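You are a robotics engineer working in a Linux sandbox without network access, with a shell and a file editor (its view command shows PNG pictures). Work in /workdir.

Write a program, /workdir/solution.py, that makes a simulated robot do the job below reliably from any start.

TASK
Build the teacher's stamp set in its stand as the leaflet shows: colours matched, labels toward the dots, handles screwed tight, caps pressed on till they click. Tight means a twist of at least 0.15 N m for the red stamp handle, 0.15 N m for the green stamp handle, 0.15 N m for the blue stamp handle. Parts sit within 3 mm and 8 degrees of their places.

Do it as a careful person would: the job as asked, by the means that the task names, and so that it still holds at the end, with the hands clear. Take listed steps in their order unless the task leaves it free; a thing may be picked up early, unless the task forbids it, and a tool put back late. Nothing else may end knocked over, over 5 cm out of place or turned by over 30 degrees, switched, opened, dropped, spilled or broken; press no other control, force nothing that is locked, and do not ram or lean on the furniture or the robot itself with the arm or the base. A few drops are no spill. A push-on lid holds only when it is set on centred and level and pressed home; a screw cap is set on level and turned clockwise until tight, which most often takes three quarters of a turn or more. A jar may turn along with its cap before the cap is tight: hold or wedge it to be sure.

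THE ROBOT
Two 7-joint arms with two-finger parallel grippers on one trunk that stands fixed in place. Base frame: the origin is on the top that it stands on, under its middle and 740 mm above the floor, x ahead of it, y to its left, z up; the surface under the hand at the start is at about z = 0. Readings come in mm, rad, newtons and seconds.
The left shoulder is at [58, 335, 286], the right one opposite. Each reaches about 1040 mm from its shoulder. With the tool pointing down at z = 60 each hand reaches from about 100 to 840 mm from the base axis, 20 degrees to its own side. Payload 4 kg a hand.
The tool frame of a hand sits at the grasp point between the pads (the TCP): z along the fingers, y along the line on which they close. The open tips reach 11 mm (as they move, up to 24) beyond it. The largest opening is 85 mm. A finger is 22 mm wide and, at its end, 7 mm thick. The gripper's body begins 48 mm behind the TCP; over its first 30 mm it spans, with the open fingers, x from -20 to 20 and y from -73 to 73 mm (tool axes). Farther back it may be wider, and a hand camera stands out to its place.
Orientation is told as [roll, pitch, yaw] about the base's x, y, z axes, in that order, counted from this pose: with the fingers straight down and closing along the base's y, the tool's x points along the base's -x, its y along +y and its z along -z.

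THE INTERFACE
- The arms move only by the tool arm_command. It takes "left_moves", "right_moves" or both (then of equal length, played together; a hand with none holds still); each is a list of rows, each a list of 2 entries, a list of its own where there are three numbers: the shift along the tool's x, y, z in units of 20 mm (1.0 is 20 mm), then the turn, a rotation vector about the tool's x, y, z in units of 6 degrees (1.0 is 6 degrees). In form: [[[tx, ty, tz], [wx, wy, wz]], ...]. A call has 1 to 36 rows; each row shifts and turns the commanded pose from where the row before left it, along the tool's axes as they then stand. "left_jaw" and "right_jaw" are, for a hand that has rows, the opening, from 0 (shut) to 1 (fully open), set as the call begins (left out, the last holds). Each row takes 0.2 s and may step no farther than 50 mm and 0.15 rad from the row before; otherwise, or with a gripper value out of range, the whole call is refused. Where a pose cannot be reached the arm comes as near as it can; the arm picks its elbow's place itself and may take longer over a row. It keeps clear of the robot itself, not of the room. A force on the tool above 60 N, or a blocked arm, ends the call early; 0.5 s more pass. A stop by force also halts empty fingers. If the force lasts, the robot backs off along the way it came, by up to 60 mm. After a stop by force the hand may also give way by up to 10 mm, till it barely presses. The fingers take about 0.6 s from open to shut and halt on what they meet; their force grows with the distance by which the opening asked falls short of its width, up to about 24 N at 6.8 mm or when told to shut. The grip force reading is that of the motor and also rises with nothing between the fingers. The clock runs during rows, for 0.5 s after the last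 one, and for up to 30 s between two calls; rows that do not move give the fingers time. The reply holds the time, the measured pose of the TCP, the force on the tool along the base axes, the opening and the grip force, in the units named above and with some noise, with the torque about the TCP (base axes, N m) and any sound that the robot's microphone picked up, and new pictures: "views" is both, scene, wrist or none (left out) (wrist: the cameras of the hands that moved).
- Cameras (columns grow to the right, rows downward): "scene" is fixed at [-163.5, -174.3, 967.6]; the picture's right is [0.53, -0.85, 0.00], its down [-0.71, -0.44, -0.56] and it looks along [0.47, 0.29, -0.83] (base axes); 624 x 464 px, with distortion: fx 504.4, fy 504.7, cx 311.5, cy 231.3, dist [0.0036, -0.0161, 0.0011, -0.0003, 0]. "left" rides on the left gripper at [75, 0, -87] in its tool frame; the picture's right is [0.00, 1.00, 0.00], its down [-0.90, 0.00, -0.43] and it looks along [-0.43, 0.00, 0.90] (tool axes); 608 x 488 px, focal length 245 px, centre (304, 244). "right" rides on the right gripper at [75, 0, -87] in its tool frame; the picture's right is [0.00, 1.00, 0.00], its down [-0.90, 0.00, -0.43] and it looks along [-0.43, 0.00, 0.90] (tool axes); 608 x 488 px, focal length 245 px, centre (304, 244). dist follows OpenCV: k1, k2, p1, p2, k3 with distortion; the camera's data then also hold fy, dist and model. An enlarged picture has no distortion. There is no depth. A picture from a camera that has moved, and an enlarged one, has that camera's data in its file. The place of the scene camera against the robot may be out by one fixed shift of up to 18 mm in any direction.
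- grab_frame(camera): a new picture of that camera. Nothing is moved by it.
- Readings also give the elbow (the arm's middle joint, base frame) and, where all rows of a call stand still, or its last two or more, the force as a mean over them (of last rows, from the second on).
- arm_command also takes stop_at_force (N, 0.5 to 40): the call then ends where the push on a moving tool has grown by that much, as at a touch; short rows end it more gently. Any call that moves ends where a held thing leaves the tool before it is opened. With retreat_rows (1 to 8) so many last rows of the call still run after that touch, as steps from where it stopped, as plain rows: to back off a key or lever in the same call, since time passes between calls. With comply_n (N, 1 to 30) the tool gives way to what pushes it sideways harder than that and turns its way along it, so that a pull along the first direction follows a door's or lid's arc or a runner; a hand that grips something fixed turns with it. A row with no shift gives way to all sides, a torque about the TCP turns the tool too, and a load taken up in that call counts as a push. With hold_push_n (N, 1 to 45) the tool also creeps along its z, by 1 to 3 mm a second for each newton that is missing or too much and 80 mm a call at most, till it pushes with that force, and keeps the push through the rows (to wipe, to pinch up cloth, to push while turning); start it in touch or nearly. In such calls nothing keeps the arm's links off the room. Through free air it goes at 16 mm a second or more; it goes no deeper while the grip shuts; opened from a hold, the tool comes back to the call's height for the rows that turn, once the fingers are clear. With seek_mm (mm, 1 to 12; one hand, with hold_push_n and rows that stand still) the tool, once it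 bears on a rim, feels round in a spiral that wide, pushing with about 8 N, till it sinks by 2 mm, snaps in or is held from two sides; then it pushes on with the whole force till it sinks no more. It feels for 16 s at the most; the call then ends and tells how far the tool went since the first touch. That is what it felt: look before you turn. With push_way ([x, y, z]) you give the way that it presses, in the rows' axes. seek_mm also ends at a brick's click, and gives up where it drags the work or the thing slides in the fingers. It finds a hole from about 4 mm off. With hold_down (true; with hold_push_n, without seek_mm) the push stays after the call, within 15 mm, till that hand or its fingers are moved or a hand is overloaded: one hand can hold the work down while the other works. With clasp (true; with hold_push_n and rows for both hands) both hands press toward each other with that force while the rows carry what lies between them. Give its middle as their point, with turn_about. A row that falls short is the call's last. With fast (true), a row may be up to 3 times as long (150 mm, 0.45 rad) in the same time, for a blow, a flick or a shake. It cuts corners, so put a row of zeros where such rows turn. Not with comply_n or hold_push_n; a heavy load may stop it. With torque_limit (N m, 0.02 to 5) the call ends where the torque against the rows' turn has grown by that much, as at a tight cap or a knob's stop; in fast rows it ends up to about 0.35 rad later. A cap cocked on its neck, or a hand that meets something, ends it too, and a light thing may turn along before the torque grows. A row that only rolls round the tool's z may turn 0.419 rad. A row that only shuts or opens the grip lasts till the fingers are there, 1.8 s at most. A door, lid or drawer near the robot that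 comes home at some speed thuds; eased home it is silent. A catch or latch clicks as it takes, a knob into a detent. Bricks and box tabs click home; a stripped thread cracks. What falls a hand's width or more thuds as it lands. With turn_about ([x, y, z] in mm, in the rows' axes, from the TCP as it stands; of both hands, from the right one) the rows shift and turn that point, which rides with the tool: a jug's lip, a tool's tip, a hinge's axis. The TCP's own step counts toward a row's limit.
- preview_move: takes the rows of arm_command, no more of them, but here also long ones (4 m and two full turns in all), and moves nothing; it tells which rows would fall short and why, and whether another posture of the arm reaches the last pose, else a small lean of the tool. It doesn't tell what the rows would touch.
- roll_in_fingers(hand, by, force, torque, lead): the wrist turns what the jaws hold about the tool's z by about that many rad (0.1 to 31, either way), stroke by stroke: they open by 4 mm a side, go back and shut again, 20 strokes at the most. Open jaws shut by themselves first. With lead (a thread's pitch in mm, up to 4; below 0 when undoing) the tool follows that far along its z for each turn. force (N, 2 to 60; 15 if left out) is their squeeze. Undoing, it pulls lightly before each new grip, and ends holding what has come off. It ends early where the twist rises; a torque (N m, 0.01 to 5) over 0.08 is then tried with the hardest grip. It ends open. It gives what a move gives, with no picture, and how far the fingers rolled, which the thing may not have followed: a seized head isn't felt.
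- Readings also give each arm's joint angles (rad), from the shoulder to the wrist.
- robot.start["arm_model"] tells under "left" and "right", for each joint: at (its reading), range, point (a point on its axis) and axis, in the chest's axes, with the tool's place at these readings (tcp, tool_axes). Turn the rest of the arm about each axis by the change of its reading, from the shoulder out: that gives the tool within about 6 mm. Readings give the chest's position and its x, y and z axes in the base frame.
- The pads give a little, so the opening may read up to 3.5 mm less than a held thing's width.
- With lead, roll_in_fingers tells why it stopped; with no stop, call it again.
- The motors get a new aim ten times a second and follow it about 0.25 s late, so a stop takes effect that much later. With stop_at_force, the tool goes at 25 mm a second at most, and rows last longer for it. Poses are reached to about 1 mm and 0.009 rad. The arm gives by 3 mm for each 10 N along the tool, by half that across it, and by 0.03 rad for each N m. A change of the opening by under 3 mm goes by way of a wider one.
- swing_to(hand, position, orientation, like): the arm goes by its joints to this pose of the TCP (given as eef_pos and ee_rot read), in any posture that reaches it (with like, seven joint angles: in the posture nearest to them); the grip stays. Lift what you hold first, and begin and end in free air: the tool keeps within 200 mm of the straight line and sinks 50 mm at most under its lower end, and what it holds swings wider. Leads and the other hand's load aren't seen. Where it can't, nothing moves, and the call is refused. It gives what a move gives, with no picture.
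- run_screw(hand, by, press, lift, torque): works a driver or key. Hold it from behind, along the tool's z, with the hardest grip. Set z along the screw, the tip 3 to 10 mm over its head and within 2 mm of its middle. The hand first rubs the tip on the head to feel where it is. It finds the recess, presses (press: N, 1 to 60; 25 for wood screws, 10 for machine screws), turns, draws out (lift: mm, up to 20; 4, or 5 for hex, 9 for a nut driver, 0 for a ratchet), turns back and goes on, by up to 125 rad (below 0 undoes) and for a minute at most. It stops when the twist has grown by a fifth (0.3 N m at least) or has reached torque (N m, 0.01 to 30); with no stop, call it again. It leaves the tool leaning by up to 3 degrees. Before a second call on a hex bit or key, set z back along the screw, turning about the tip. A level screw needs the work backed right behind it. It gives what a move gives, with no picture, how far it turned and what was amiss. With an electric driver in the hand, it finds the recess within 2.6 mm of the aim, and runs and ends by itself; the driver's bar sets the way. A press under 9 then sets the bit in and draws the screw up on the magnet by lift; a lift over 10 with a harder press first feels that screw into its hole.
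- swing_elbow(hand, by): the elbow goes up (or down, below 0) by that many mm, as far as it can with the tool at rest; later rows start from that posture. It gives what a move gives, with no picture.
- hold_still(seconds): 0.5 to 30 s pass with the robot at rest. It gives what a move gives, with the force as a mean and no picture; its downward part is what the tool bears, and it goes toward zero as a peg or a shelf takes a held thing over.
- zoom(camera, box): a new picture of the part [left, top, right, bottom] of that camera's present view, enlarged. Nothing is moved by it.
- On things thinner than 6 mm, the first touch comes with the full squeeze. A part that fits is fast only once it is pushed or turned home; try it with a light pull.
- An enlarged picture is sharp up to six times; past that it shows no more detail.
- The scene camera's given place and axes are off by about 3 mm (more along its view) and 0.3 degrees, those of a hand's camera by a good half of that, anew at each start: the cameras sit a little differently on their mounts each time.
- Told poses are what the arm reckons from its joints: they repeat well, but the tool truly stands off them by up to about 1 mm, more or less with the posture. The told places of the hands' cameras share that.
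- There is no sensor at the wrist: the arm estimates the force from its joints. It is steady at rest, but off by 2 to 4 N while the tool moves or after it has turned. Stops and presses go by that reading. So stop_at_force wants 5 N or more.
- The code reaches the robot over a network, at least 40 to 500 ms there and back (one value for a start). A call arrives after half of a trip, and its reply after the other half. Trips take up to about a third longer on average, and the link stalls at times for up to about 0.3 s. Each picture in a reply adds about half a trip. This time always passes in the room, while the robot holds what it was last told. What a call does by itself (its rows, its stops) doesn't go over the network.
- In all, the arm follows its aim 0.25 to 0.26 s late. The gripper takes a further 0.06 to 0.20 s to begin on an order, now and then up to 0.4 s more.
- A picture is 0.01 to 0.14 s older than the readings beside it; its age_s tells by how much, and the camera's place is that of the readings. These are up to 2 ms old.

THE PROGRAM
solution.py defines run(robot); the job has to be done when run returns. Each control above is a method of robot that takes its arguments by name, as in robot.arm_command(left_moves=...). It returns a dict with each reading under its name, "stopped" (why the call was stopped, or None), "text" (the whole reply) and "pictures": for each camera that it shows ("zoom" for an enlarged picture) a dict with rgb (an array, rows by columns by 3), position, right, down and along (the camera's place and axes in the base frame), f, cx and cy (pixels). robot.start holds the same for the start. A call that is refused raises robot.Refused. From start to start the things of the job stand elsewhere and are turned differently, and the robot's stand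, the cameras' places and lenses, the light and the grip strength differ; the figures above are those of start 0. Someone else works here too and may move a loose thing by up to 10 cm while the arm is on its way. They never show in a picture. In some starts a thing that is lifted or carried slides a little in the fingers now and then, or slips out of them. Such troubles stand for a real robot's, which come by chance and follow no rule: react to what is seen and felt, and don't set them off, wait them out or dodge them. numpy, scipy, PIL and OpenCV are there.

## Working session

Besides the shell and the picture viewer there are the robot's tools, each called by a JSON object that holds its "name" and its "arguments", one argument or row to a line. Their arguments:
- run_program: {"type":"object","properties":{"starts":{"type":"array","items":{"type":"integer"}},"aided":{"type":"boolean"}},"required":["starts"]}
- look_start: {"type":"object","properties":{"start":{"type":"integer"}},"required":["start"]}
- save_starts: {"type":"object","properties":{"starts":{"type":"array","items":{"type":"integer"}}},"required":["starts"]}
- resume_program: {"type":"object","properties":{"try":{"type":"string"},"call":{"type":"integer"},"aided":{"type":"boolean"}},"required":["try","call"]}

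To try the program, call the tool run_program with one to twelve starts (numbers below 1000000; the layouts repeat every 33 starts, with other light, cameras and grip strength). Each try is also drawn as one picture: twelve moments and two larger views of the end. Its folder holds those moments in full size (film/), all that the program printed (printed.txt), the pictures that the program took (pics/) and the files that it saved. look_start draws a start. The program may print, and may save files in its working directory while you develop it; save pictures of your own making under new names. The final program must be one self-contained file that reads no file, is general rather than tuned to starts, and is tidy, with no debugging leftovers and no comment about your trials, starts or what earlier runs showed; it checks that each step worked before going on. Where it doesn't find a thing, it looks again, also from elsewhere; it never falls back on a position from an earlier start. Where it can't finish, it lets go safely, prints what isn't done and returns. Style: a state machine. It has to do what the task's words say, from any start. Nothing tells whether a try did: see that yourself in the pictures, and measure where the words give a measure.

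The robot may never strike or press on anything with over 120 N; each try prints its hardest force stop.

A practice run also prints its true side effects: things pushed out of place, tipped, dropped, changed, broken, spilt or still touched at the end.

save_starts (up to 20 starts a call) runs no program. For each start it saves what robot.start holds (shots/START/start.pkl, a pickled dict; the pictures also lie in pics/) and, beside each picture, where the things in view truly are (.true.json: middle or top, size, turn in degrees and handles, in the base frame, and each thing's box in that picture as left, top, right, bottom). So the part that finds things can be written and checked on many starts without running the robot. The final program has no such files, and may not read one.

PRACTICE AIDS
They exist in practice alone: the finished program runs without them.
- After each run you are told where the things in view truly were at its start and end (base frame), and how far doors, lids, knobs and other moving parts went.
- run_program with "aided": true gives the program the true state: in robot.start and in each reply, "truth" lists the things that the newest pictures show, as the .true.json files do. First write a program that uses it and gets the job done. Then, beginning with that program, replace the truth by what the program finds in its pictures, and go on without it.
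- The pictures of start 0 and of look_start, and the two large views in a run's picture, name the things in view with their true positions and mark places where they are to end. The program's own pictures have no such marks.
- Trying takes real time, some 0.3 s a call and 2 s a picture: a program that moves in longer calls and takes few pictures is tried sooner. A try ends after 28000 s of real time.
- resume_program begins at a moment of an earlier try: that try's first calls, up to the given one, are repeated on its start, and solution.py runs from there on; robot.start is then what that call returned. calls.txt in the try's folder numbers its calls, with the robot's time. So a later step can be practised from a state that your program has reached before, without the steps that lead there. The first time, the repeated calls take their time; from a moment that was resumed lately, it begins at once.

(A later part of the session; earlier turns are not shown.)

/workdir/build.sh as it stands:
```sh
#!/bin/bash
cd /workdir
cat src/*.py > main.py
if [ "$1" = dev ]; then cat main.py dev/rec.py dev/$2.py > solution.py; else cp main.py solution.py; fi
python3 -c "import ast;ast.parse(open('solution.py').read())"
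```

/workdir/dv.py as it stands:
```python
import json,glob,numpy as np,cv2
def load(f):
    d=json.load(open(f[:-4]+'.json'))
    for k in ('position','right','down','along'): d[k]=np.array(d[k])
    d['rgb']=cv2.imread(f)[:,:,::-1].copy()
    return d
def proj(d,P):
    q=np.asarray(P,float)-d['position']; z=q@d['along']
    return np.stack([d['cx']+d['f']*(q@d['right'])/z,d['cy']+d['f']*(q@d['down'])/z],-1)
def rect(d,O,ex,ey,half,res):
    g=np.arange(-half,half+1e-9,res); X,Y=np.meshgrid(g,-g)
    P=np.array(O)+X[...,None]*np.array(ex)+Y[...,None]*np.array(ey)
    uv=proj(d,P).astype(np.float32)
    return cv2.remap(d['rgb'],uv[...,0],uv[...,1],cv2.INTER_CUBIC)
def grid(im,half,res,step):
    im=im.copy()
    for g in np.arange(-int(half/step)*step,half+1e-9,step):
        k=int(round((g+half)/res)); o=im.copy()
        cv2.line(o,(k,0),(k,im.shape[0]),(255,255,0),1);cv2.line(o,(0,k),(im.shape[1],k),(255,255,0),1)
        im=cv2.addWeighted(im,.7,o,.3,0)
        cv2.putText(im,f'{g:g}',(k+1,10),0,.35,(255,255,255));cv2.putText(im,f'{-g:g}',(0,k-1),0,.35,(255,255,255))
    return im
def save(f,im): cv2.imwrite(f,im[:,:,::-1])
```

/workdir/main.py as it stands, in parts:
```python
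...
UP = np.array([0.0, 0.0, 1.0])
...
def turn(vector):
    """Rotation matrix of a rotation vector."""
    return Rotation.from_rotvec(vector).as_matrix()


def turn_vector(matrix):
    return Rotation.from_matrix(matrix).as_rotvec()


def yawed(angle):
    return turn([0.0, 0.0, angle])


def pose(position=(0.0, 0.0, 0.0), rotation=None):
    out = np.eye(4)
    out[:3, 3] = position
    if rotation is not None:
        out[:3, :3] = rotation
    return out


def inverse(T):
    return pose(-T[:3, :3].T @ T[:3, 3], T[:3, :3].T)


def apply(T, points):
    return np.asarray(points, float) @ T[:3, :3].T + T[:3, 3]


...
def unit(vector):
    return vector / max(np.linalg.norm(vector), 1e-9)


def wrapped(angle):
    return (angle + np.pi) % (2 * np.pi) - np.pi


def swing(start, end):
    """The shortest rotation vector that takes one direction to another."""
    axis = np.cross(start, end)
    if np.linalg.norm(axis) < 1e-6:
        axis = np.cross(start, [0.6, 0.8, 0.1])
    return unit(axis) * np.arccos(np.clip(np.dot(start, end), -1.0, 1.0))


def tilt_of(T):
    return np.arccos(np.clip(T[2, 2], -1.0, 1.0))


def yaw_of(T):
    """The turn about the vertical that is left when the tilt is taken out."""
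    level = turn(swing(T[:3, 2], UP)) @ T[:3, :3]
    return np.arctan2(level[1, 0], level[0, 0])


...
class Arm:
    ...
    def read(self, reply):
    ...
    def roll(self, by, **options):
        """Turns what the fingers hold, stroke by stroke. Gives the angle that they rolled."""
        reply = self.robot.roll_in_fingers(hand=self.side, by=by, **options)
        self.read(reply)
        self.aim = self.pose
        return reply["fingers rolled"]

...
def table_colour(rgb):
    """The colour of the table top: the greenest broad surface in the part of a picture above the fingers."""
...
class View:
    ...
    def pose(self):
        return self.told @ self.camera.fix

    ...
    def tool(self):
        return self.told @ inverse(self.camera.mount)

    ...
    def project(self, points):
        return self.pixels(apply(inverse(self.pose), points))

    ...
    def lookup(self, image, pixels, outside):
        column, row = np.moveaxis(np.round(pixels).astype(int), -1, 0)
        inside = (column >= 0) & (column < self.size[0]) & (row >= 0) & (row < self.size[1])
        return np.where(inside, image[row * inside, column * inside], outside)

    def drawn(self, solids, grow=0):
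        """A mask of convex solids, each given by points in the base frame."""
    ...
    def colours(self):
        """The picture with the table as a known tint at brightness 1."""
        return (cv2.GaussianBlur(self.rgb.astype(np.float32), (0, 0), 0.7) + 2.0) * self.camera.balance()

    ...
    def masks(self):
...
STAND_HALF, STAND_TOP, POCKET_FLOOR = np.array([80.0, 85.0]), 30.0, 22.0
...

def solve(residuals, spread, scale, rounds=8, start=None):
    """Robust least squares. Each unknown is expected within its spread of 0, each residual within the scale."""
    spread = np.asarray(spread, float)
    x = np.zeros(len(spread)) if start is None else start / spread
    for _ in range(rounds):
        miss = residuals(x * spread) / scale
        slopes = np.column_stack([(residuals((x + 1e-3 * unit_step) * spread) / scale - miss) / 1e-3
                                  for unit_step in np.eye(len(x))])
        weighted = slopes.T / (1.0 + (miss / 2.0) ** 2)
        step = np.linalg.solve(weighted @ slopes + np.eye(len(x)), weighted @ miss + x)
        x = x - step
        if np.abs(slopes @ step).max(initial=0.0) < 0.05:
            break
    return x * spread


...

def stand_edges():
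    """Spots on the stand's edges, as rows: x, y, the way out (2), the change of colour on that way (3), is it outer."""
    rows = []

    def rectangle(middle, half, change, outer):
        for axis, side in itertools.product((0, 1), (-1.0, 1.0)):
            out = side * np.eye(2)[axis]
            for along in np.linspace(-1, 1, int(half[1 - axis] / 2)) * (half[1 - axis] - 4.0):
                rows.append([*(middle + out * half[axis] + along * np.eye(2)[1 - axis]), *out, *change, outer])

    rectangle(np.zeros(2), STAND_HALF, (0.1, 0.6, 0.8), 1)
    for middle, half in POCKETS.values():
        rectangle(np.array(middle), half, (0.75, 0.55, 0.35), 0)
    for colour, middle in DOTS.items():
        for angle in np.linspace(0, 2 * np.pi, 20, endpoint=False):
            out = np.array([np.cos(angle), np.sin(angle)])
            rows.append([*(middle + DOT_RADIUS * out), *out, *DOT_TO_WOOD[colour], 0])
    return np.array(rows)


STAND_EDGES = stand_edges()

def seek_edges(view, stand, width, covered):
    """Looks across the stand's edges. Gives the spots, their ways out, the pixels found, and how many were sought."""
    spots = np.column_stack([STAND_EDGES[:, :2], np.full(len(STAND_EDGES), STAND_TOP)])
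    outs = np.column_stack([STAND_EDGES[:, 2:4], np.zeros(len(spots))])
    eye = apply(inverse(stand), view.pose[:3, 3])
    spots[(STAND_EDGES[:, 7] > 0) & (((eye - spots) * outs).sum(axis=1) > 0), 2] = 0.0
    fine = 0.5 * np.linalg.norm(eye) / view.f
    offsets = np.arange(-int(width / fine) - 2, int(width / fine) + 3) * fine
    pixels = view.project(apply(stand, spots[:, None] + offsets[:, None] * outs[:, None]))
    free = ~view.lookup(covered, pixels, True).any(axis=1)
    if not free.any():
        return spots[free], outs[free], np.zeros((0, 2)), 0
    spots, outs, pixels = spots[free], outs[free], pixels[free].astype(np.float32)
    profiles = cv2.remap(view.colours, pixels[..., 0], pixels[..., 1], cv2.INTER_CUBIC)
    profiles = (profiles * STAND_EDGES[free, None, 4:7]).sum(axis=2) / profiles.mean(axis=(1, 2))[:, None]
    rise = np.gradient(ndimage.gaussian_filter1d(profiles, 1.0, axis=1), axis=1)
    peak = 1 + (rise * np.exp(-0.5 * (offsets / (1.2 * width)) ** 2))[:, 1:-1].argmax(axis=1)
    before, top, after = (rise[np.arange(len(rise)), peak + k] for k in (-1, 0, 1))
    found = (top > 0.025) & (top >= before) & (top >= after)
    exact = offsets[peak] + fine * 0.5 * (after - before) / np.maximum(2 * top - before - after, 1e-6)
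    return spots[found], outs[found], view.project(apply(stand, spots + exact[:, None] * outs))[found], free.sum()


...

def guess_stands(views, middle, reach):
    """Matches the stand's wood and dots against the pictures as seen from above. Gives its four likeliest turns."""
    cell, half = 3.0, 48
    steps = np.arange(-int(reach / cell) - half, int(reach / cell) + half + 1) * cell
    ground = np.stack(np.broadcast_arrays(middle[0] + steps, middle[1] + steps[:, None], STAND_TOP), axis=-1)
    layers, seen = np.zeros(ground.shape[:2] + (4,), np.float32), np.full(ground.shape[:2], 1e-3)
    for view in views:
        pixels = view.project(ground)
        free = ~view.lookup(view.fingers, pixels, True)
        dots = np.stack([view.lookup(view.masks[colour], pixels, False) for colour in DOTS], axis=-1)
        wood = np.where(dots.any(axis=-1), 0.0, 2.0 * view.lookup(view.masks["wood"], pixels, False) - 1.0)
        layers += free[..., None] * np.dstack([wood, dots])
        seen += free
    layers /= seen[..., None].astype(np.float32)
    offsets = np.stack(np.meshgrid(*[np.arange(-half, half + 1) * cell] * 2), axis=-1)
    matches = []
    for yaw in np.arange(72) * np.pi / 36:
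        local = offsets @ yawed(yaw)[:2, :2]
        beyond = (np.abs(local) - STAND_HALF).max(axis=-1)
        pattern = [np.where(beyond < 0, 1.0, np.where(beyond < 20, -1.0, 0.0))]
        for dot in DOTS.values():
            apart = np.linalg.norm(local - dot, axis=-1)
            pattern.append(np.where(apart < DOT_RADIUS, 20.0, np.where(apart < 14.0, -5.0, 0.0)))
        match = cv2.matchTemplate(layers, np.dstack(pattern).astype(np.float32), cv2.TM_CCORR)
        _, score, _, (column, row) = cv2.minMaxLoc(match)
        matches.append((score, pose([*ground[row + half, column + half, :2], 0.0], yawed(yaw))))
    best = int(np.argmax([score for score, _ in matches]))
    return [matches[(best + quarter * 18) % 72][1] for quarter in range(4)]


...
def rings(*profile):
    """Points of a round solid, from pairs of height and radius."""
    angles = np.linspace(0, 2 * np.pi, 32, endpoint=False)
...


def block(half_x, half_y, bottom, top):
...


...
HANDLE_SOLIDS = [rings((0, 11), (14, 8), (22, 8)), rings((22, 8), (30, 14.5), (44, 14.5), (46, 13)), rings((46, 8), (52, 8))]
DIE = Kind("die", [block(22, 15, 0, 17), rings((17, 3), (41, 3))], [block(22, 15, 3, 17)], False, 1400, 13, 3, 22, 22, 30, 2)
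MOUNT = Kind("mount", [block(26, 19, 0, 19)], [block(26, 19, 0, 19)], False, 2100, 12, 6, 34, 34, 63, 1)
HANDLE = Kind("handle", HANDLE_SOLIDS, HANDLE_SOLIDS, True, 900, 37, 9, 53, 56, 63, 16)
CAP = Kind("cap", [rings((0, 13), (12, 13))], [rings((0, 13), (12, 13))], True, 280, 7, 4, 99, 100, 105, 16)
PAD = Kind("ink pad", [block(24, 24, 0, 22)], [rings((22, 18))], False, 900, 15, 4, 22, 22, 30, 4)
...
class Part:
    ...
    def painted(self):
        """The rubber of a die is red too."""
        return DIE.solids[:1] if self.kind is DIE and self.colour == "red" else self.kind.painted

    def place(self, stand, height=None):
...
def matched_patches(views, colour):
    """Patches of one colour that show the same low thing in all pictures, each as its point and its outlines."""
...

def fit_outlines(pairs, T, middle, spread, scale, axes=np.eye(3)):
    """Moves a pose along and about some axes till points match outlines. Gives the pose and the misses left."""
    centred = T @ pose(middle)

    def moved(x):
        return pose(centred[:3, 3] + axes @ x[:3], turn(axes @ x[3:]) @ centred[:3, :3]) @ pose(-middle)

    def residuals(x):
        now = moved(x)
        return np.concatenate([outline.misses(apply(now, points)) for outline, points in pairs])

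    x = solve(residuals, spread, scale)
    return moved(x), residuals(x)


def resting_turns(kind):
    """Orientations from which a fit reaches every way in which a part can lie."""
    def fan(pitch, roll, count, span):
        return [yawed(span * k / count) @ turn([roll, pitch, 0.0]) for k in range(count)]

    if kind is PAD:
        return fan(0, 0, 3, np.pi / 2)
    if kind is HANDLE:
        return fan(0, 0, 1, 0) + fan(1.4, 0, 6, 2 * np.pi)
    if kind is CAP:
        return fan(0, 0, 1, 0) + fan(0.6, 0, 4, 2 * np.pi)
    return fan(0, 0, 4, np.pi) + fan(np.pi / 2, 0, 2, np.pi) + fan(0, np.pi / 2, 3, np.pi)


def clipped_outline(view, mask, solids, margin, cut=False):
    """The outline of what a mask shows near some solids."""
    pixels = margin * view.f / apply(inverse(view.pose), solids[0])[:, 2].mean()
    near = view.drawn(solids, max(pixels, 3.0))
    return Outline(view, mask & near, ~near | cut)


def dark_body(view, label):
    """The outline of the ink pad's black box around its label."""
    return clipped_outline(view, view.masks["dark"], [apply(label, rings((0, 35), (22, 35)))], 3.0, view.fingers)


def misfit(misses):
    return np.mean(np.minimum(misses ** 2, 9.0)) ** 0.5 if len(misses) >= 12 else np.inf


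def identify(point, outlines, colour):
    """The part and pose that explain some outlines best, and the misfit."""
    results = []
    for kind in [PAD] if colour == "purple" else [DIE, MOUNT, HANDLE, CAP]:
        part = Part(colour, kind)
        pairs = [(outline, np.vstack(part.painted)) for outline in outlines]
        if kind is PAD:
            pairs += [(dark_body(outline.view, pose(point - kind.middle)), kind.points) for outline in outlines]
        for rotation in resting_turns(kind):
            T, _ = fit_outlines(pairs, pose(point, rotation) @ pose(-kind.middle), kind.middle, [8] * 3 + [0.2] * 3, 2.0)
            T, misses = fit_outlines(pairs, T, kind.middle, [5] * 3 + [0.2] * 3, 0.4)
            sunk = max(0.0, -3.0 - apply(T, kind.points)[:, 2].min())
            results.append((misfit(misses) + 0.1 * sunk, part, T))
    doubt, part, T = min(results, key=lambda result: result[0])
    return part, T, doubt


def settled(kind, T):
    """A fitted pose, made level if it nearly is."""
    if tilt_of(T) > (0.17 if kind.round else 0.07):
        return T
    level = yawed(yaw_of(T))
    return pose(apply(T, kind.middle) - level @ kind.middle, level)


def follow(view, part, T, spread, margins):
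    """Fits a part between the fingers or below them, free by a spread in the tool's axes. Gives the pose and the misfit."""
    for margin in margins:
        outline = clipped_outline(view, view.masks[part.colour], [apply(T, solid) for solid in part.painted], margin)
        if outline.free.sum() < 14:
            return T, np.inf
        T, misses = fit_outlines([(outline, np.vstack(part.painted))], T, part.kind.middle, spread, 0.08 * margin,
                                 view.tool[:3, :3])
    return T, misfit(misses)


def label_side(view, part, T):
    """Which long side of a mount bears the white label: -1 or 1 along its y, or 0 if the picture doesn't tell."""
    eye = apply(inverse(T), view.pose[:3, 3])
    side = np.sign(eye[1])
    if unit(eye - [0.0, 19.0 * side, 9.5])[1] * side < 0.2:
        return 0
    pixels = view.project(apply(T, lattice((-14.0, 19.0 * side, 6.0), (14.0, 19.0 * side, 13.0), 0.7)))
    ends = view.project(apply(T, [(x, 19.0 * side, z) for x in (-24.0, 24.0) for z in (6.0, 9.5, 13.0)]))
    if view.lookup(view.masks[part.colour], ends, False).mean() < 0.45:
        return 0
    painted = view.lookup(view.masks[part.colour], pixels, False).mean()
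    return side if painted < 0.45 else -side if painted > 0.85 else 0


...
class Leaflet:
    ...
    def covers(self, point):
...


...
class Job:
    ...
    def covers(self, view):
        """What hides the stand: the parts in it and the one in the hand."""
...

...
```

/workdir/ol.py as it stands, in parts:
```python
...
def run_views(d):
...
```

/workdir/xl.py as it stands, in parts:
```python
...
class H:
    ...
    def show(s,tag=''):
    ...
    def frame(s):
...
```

View /workdir/v/a.png

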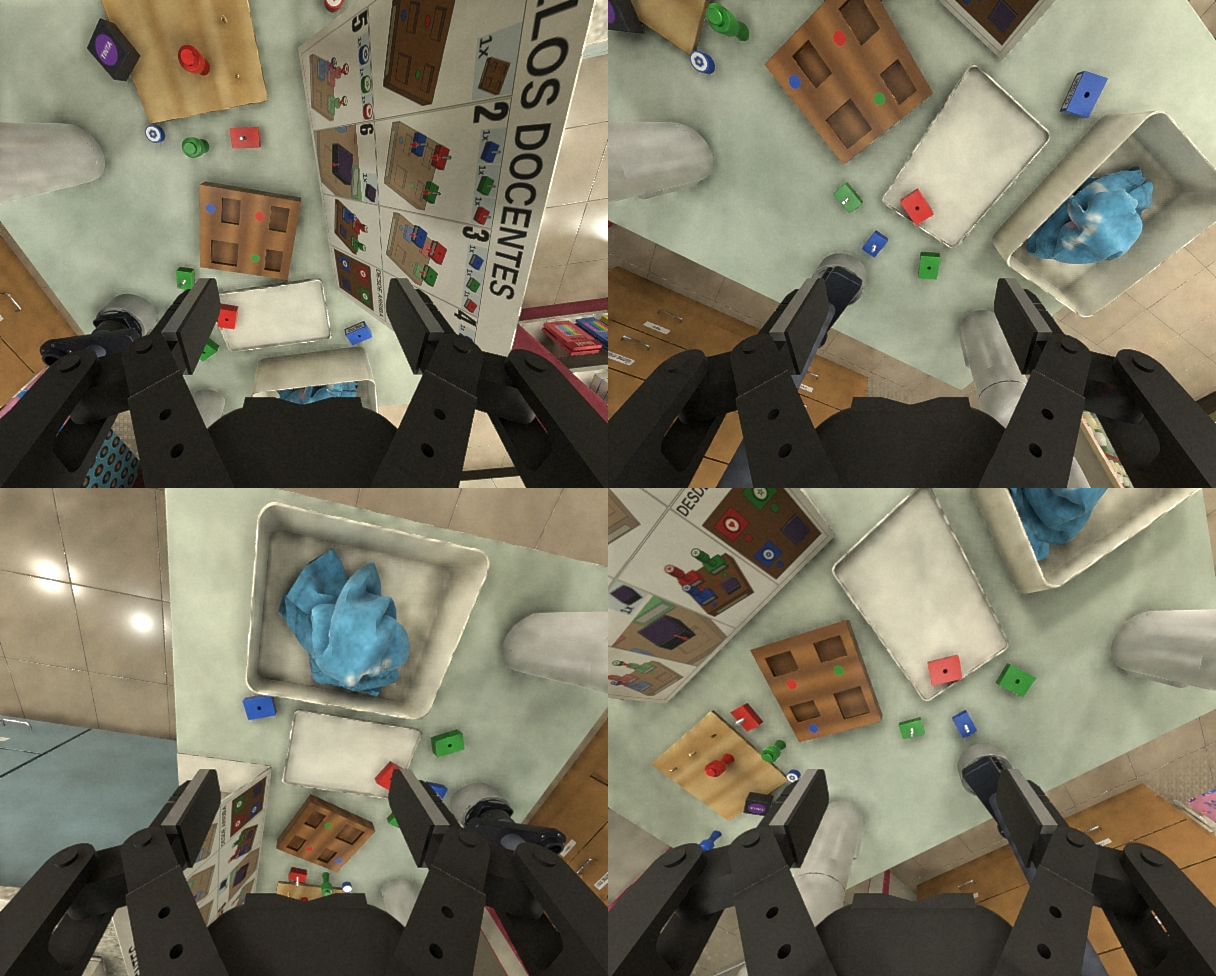

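```bash
cd /workdir && cp -r src src_v1 && cat > src/45_edges.py <<'E'


# ------------------------------------------------------------------------------------------ fitting shapes to edges

def solve(residuals, spread, scale, rounds=8, start=None):
    """Robust least squares. Each unknown is expected within its spread of 0, each residual within the scale."""
    spread = np.asarray(spread, float)
    x = np.zeros(len(spread)) if start is None else start / spread
    for _ in range(rounds):
        miss = residuals(x * spread) / scale
        slopes = np.column_stack([(residuals((x + 1e-3 * unit_step) * spread) / scale - miss) / 1e-3
                                  for unit_step in np.eye(len(x))])
        weighted = slopes.T / (1.0 + (miss / 2.0) ** 2)
        step = np.linalg.solve(weighted @ slopes + np.eye(len(x)), weighted @ miss + x)
        x = x - step
        if np.abs(slopes @ step).max(initial=0.0) < 0.05:
            break
    return x * spread


def nudged(T, x, middle=np.zeros(3), axes=np.eye(3)):
    """A pose shifted along some axes, and turned about them at a point of its own frame."""
    rotation = turn(axes @ x[3:6]) @ T[:3, :3]
    return pose(apply(T, middle) + axes @ x[:3] - rotation @ middle, rotation)


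def summit(curves, near):
    """Where each curve peaks next to an index, between its samples, and how high; the height is 0 where it doesn't."""
    index = np.arange(len(curves))
    peak = near - 1 + curves[index[:, None], near[:, None] + [-1, 0, 1]].argmax(axis=1)
    before, top, after = (curves[index, peak + k] for k in (-1, 0, 1))
    exact = peak + 0.5 * (after - before) / np.maximum(2 * top - before - after, 1e-6)
    return exact, np.where((top >= before) & (top >= after), top, 0.0)


class Crossings:
    """Short lines of pixels across a shape's edges, and where on them the edges were found."""

    def __init__(self, view, T, spots, outs, width, hidden):
        self.view = view
        per_mm = view.f / max(apply(inverse(view.pose) @ T, spots)[:, 2].mean(), 50.0)
        half = int(width * per_mm) + 3
        self.offsets = np.arange(-half, half + 1)
        self.nearness = np.exp(-0.5 * (self.offsets / (1.2 * width * per_mm)) ** 2)
        lines = view.project(apply(T, spots))[:, None] + self.offsets[:, None] * outs[:, None]
        self.free = ~view.lookup(hidden, lines, True).any(axis=1)
        self.colours = cv2.remap(view.colours, lines.astype(np.float32), None, cv2.INTER_CUBIC)
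        self.spots, self.lines, self.outs, self.per_mm = spots, lines, outs, per_mm
        self.found = self.pixels = None

    def settle(self, strength, score, least):
        """Takes the peak of a strength nearest to the best score on each line as the edge."""
        score = (score * self.nearness)[:, 3:-3]
        exact, top = summit(strength, 3 + score.argmax(axis=1))
        self.found = self.free & (top > 0.0) & (score.max(axis=1) > least)
        self.pixels = self.lines[:, 0] + exact[:, None] * self.outs
        return self

    def misses(self, T):
        """By how many mm the edges lie outside the shape at a pose."""
        offsets = self.pixels - self.view.project(apply(T, self.spots))
        return (offsets * self.outs).sum(axis=1)[self.found] / self.per_mm


def fit_edges(seek, T, middle, spread, widths, axes=np.eye(3), camera=None):
    """Fits a pose, and a camera's error if one is given, to edges sought ever more narrowly.

    Gives the pose and the share of the edges in view that it meets.
    """
    x = np.zeros(6)
    if camera:
        spread = list(spread) + [2.0] * 3 + [0.004] * 3
        x = np.concatenate([x, camera.fix[:3, 3], turn_vector(camera.fix[:3, :3])])

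    def residuals(x):
        if camera:
            camera.fix = nudged(np.eye(4), x[6:])
        now = nudged(T, x, middle, axes)
        return np.concatenate([each.misses(now) for each in crossings])

    for width in widths:
        crossings = seek(nudged(T, x, middle, axes), width)
        x = solve(residuals, spread, 0.2 * width, start=x)
        misses = residuals(x)
    sought = sum(max(each.free.sum(), 0.3 * len(each.free)) for each in crossings)
    return nudged(T, x, middle, axes), np.sum(np.abs(misses) < 0.6 * widths[-1]) / sought
E
python3 - <<'E'
import re
s=open('src/50_stand.py').read()
a=s.index('def solve('); b=s.index('def stand_edges')
s=s[:a]+s[b:]
a=s.index('def seek_edges'); b=s.index('def guess_stands')
s=s[:a]+'''def cross_stand(view, stand, width, hidden):
    """Seeks the stand's edges in a picture; of its outer sides, those that face the camera are sought at the foot."""
    spots = np.column_stack([STAND_EDGES[:, :2], np.full(len(STAND_EDGES), STAND_TOP)])
    outs = np.column_stack([STAND_EDGES[:, 2:4], np.zeros(len(spots))])
    eye = apply(inverse(stand), view.pose[:3, 3])
    spots[(STAND_EDGES[:, 7] > 0) & (((eye - spots) * outs).sum(axis=1) > 0), 2] = 0.0
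    along = view.project(apply(stand, spots + np.cross(outs, UP))) - view.project(apply(stand, spots))
    crossings = Crossings(view, stand, spots, normals(along), width, hidden)
    shades = (crossings.colours * STAND_EDGES[:, None, 4:7]).sum(axis=2)
    rise = np.gradient(shades, axis=1) / np.maximum(crossings.colours.mean(axis=(1, 2)), 0.02)[:, None]
    return crossings.settle(rise, rise, 0.04)


def fit_stand(views, stand, covers, widths, give=0.01, camera=None):
    """Fits the stand, whose height may give; covers tells which solids hide it in a picture."""
    hidden = [view.fingers | view.drawn(covers(view, stand), 2) for view in views]
    return fit_edges(lambda T, width: [cross_stand(view, T, width, mask) for view, mask in zip(views, hidden)],
                     stand, np.zeros(3), [30.0, 30.0, give, 1e-5, 1e-5, 0.3], widths, camera=camera)


'''+s[b:]
open('src/50_stand.py','w').write(s)

s=open('src/45_edges.py').read()
s=s.replace('''def summit(''','''def normals(steps):
    """Unit vectors at right angles to steps in a picture."""
    return steps @ [[0.0, -1.0], [1.0, 0.0]] / np.maximum(np.linalg.norm(steps, axis=1, keepdims=True), 1e-9)


def summit(''')
open('src/45_edges.py','w').write(s)

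s=open('src/55_parts.py').read()
a=s.index('def fit_outlines'); b=s.index('def resting_turns')
s=s[:a]+'''def fit_outlines(pairs, T, middle, spread, scale, axes=np.eye(3)):
    """Moves a pose along and about some axes till points match outlines. Gives the pose and the misfit."""
    def residuals(x):
        now = nudged(T, x, middle, axes)
        return np.concatenate([outline.misses(apply(now, points)) for outline, points in pairs])

    x = solve(residuals, spread, scale)
    misses = residuals(x)
    return nudged(T, x, middle, axes), np.mean(np.minimum(misses ** 2, 9.0)) ** 0.5 if len(misses) >= 12 else np.inf


def silhouette(view, T, solids):
    """Spots along the outline that convex solids make together in a picture, and the way out at each."""
    flats = [view.project(apply(T, solid)).astype(np.float32) for solid in solids]
    hulls = [cv2.convexHull(flat, returnPoints=False).ravel() for flat in flats]
    spots, outs = [], []
    for solid, flat, hull in zip(solids, flats, hulls):
        loop = np.append(hull, hull[0])
        walked = np.append(0.0, np.linalg.norm(np.diff(solid[loop], axis=0), axis=1).cumsum())
        side, share = np.divmod(np.interp(np.arange(0.5, walked[-1], 1.2), walked, np.arange(len(loop))), 1.0)
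        start, end = loop[side.astype(int)], loop[side.astype(int) + 1]
        points, out = solid[start] + share[:, None] * (solid[end] - solid[start]), normals(flat[end] - flat[start])
        outside = [all(other is flat or cv2.pointPolygonTest(other[rim], tuple(pixel), False) < 0
                       for other, rim in zip(flats, hulls)) for pixel in view.project(apply(T, points)) + 0.5 * out]
        spots.append(points[outside])
        outs.append(out[outside])
    return np.vstack(spots), np.vstack(outs)


def cross_part(view, T, width, hidden, solids, colour, side):
    """Seeks the outline of some solids, with a colour on the inner side (1) or on the outer side (-1)."""
    spots, outs = silhouette(view, T, solids)
    crossings = Crossings(view, T, spots, side * outs, width, hidden)
    light = ndimage.uniform_filter1d(crossings.colours.mean(axis=2), 5, axis=1)
    change = np.linalg.norm(np.gradient(crossings.colours, axis=1), axis=2) / np.sqrt(np.abs(light) + 0.1)
    painted = view.lookup(view.masks[colour], crossings.lines, False)
    return crossings.settle(change, change * (0.1 + np.roll(painted, 3, axis=1)) * (1.3 - np.roll(painted, -3, axis=1)), 0.02)


def trace(views, part, T, spread, widths, held=False):
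    """Fits a part closely to its edges, free by a spread in the first picture's tool axes."""
    def seek(now, width):
        return [cross_part(view, now, width, view.fingers & (not held), *face) for view in views
                for face in part.faces(apply(inverse(now), view.pose[:3, 3]))]

    return fit_edges(seek, T, part.kind.middle, spread, widths, views[0].tool[:3, :3])


'''+s[b:]
a=s.index('def misfit'); b=s.index('def label_side')
s=s[:a]+'''def identify(point, outlines, colour):
    """The part and pose that explain some outlines best, and the share of its edges that the pictures show."""
    rough = []
    for kind in [PAD] if colour == "purple" else [DIE, MOUNT, HANDLE, CAP]:
        part = Part(colour, kind)
        pairs = [(outline, np.vstack(part.painted)) for outline in outlines]
        if kind is PAD:
            pairs += [(dark_body(outline.view, pose(point - kind.middle)), kind.points) for outline in outlines]
        for rotation in resting_turns(kind):
            T, _ = fit_outlines(pairs, pose(point, rotation) @ pose(-kind.middle), kind.middle, [8] * 3 + [0.2] * 3, 2.0)
            T, misfit = fit_outlines(pairs, T, kind.middle, [5] * 3 + [0.2] * 3, 0.4)
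            rough.append((misfit + 0.1 * max(0.0, -3.0 - apply(T, kind.points)[:, 2].min()), part, T))
    rough.sort(key=lambda result: result[0])
    views, results = [outline.view for outline in outlines], []
    for misfit, part, T in rough[:4]:
        T, share = trace(views, part, T, [4.0] * 3 + [0.2] * 3, (4.0, 2.5, 1.5, 1.0))
        results.append((share - 0.1 * misfit, part, T, share))
        if share > 0.8:
            break
    return max(results, key=lambda result: result[0])[1:]


def settled(kind, T):
    """A fitted pose, made level if it nearly is."""
    if tilt_of(T) > 0.06:
        return T
    level = yawed(yaw_of(T))
    return pose(apply(T, kind.middle) - level @ kind.middle, level)


def trace_held(view, part, T):
    """Fits a part between the fingers, where it can slide and swing. Gives the pose and the share of its edges met."""
    spread = [4.0, 1.0, 4.0, 0.003, 0.1, 0.003]
    best = trace([view], part, T, spread, (3.0, 1.5, 0.8, 0.6), held=True)
    for x, z, pitch in itertools.product((0.0, -7.0, 7.0), (0.0, 7.0), (0.0, -0.3, 0.3)):
        if best[1] < 0.7:
            start = nudged(T, np.array([x, 0.0, z, 0.0, pitch, 0.0]), part.kind.waist * UP, view.tool[:3, :3])
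            best = max(best, trace([view], part, start, spread, (6.0, 3.0, 1.5, 0.8, 0.6), held=True),
                       key=lambda result: result[1])
    return best


'''+s[b:]
s=s.replace('''        return DIE.solids[:1] if self.kind is DIE and self.colour == "red" else self.kind.painted
''','''        return [RUBBER] + DIE.painted if self.kind is DIE and self.colour == "red" else self.kind.painted

    def faces(self, eye):
        """The outlines to trace from a point in the part's frame: solids, a colour, and the side that it is on."""
        body = (PAD.solids, "dark", 1) if self.kind is PAD else (self.painted, self.colour, 1)
        if self.kind in DISCS and unit(eye - DISCS[self.kind].mean(axis=0))[2] > 0.3:
            return [body, ([DISCS[self.kind]], self.colour, 1 if self.kind is PAD else -1)]
        return [body]
''')
s=s.replace('''WAYS =''','''RUBBER = block(21.5, 14.5, 0, 2)
DISCS = {CAP: rings((12, 11)), PAD: PAD.painted[0]}
WAYS =''')
s=s.replace("[block(22, 15, 0, 17), rings((17, 3), (41, 3))], [block(22, 15, 3, 17)]","[block(22, 15, 0, 16), rings((16, 3), (41, 3))], [block(22, 15, 2, 16)]")
open('src/55_parts.py','w').write(s)
E
./build.sh && cat > ev.py <<'E'
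from ol import *
from main import *
import re,time
nocover=lambda v,s:[]
def loadrun(d,a=42,b=71):
    V,cams,truth,calls=run_views(d)
    for c in cams.values():
        c.tables+= [M.table_colour(v.rgb) for v in V if v.camera is c and not v.zoomed and v.call<a]
    t=V[12].truth['stamp stand']; stand=pose([*t['centre'][:2],0],yawed(np.radians(t['yaw'])))
    for s,c in cams.items():
        vs=[v for v in V if v.camera is c and not v.zoomed and a<v.call<b]
        st,q=fit_stand(vs,stand,nocover,(9,6,4,3,2,1.5),camera=c)
        print(s,len(vs),np.round(st[:2,3],1),round(np.degrees(yaw_of(st)),1),t['centre'],round(q,2),np.round(c.fix[:3,3],2),np.round(np.degrees(turn_vector(c.fix[:3,:3])),2))
    return V,cams,truth,calls
KN={'die':DIE,'mount':MOUNT,'handle':HANDLE,'cap':CAP,'pad':PAD}
def tname(p): return 'small ink pad' if p.kind is PAD else f"{p.colour} picture cap" if p.kind is CAP else f"{p.colour} stamp {p.kind.name}"
def tpose(v,p):
    t=v.truth[tname(p)]; return pose([*t['centre'][:2],t['foot_top_z'][0]],yawed(np.radians(t['yaw']))),t
def mid(part,T): return apply(T,[0,0,part.kind.points[:,2].max()/2])
E
python3 - <<'E'
from ev import *
for d in ('runs/010_start0','runs/010_start4'):
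    V,cams,truth,calls=loadrun(d); byc={v.call:v for v in V}
    log=open(d+'/log.txt').read().splitlines(); k=0
    for l in log:
        m=re.match(r'\[(\d+) \S+ \S+\] (\w+) (\w+) (\w+)',l)
        if m: state,col,kind=m.group(2,3,4)
        m=re.match(r'\[(\d+) \S+ \S+\]\s+(follow|identify)',l)
        if m and k<(42 if d[-1]=='0' else 12):
            c=int(m.group(1)); v=byc[c]; p=Part(col,KN[kind]); t0=time.time()
            if m.group(2)=='identify':
                vs=[byc[c-4],byc[c-2],v]; r=[identify(pt,o,col) for pt,o in matched_patches(vs,col) if np.mean([x.free for x in o])>.7]
                if not r: continue
                p,P,q=max(r,key=lambda r:r[2]); T,t=tpose(v,p)
            else:
                T,t=tpose(v,p)
                P,q=trace_held(v,p,T) if v.opening<80 else trace([v],p,T,[3,3,3,.1,.1,.1],(4,2,1,.7))
            k+=1
            print(c,v.side[0],state,p,np.round(mid(p,P)-t['centre'],1),'tilt',round(np.degrees(tilt_of(P)),1),t['tilt'],'yaw',round(np.degrees(wrapped(2*(yaw_of(P)-yaw_of(T)))/2),1),'q',round(q,2),round(time.time()-t0,1))
E
```

```text
left 4 [310.4 146.3] -110.0 [311.0, 146.0, 15.0] 0.92 [-0.65  0.69 -1.96] [0.05 0.23 0.18]
right 4 [310.2 146.8] -109.7 [311.0, 146.0, 15.0] 0.91 [-0.64  0.11 -0.12] [ 0.32  0.09 -0.02]
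77 l find blue die [-0.7  0.2 -1.2] tilt 0.6 0 yaw -0.3 q 0.92 0.6
83 r pick blue die [-1.6  0.6 -1.4] tilt 1.1 0 yaw 0.2 q 0.99 0.1
89 r check_grip blue die [-2.4  0.8 -1. ] tilt 0.1 0 yaw 0.1 q 0.88 0.1
94 r carry blue die [-1.4 -0.4  0. ] tilt 0.3 1 yaw -0.0 q 0.9 0.1
109 r find green die [-0.8  0.4 -1.2] tilt 2.6 0 yaw -0.5 q 0.8 0.6
117 r find green handle [-0.7  1.1  0.9] tilt 0.3 0 yaw -55.0 q 0.91 0.6
127 l find green mount [-0.7 -0.  -2.2] tilt 2.5 0 yaw -0.0 q 0.94 0.5
137 r find green die [-0.8  0.7 -1.5] tilt 3.2 0 yaw -0.5 q 0.8 0.7
147 l find green mount [-0.8  0.2 -2.1] tilt 2.9 0 yaw -0.1 q 0.93 0.5
155 l find green mount [-1.2  0.3 -1.8] tilt 2.0 0 yaw -0.1 q 0.96 0.5
163 l find green die [-0.3 -0.4 -1.7] tilt 2.6 0 yaw -1.1 q 0.81 0.5
169 r pick green die [-0.8 -0.3 -1. ] tilt 0.6 0 yaw -0.3 q 0.93 0.0
175 r check_grip green die [-1.4 -1.1 -0.5] tilt 0.5 0 yaw 0.1 q 0.89 0.0
184 r carry green die [-1.6 -0.4 -1.5] tilt 0.2 0 yaw -0.1 q 0.89 0.0
201 l find red die [-0.3 -0.2 -0.8] tilt 1.7 0 yaw -0.3 q 0.91 0.5
209 l find red handle [-0.2 -1.1  1.2] tilt 2.8 0 yaw 25.5 q 0.83 1.3
209 l find red handle [-0.2 -1.1  1.2] tilt 2.8 0 yaw 25.5 q 0.83 1.1
217 l find red mount [-1.1  0.2 -1.5] tilt 1.6 0 yaw -0.1 q 0.91 0.7
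225 l find red die [-0.4 -0.2 -1.3] tilt 1.7 0 yaw -0.3 q 0.91 0.7
230 r pick red die [-1.   0.8 -0.8] tilt 1.4 0 yaw 0.2 q 0.72 0.0
236 r check_grip red die [-0.8 -1.4 -0.6] tilt 2.7 0 yaw 0.2 q 0.89 0.0
240 r set_down red die [-1.1 -1.1 -1. ] tilt 8.3 7 yaw -0.0 q 0.88 0.0
252 r find red die [-0.5  0.9 -0.1] tilt 1.9 0 yaw 0.2 q 0.83 0.6
255 r pick red die [ 0.4  0.  -1. ] tilt 1.9 0 yaw -0.1 q 0.95 0.0
261 r check_grip red die [ 0.3 -0.5 -0. ] tilt 0.9 0 yaw -0.2 q 0.75 0.0
266 r carry red die [-2.1 -1.7 -0.9] tilt 6.8 8 yaw -0.0 q 0.87 0.1
281 r find blue mount [ 0.   0.1 -0.8] tilt 1.4 0 yaw -0.3 q 0.89 0.6
284 r read_label blue mount [ 0.  -0.7 -2. ] tilt 0.7 0 yaw -0.1 q 0.97 0.0
287 r pick blue mount [ 0.2 -0.5 -1.4] tilt 0.5 0 yaw -0.4 q 1.0 0.0
293 r check_grip blue mount [-0.7 -0.8 -0.9] tilt 0.7 0 yaw 0.0 q 0.88 0.0
298 r carry blue mount [-0.4 -0.4 -0.4] tilt 0.4 1 yaw 0.0 q 0.97 0.0
303 r carry blue mount [-0.4 -0.3 -0.3] tilt 0.7 1 yaw 0.2 q 0.99 0.0
319 l find green mount [-0.6  0.1 -1.7] tilt 1.9 0 yaw -0.2 q 0.9 0.7
322 l read_label green mount [-1.2  0.7 -2.5] tilt 0.5 0 yaw 0.0 q 1.0 0.0
325 l pick green mount [-0.4 -0.1 -2.7] tilt 1.5 0 yaw -0.0 q 0.98 0.1
331 l check_grip green mount [-0.6  0.2 -1.3] tilt 0.1 0 yaw 0.1 q 0.99 0.0
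336 l carry green mount [-0.   0.6 -0.9] tilt 2.2 2 yaw -0.8 q 0.93 0.0
350 l find red mount [-0.9  0.6 -1.5] tilt 6.7 0 yaw -0.1 q 0.76 0.9
353 l read_label red mount [-1.6  1.2 -2.8] tilt 0.2 0 yaw -0.3 q 1.0 0.1
356 l pick red mount [-1.2  1.3 -1.8] tilt 0.1 0 yaw -0.3 q 1.0 0.0
362 l check_grip red mount [-1.5  1.6 -1.2] tilt 0.8 0 yaw -0.2 q 0.93 0.1
366 l set_down red mount [-0.1  0.9 -0.9] tilt 6.7 7 yaw -0.8 q 0.9 0.1
left 4 [322.5 210.7] 8.7 [323.0, 211.0, 15.0] 0.92 [ 2.19 -0.97  2.52] [-0.07 -0.16  0.03]
right 4 [322.2 210.7] 8.9 [323.0, 211.0, 15.0] 0.89 [-1.47 -1.26 -0.76] [ 0.08 -0.08 -0.13]
77 l find blue die [-0.6  0.2 -1.4] tilt 3.5 0 yaw 0.3 q 0.94 0.8
80 l pick blue die [-0.2  0.7 -1.4] tilt 0.8 0 yaw 0.4 q 0.95 0.1
86 l check_grip blue die [0.  0.  0.5] tilt 0.0 0 yaw 0.0 q 0.0 0.3
91 l carry blue die [ 0.   0.  -0.5] tilt 0.0 3 yaw 0.0 q 0.0 0.3
111 r pick green die [ 0.   0.  -0.5] tilt 0.0 0 yaw 0.0 q 0.0 0.0
121 r pick green die [ 0.   0.  -0.5] tilt 0.0 0 yaw 0.0 q 0.0 0.0
127 r check_grip green die [-2.4 13.6  1.3] tilt 38.7 0 yaw 12.2 q 0.12 0.6
132 r carry green die [ 0.   0.  -2.5] tilt 0.0 5 yaw 0.0 q 0.0 0.3
136 r set_down green die [ 0.   0.  -3.5] tilt 0.0 15 yaw 0.0 q 0.0 0.3
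148 r find green cap [ 185.3 -208.4   15.9] tilt 58.6 0 yaw 74.6 q 0.32 1.0
151 r pick green die [ 0.   0.  -0.5] tilt 0.0 0 yaw 0.0 q 0.0 0.0
161 r pick green die [ 0.   0.  -0.5] tilt 0.0 0 yaw 0.0 q 0.0 0.0
```

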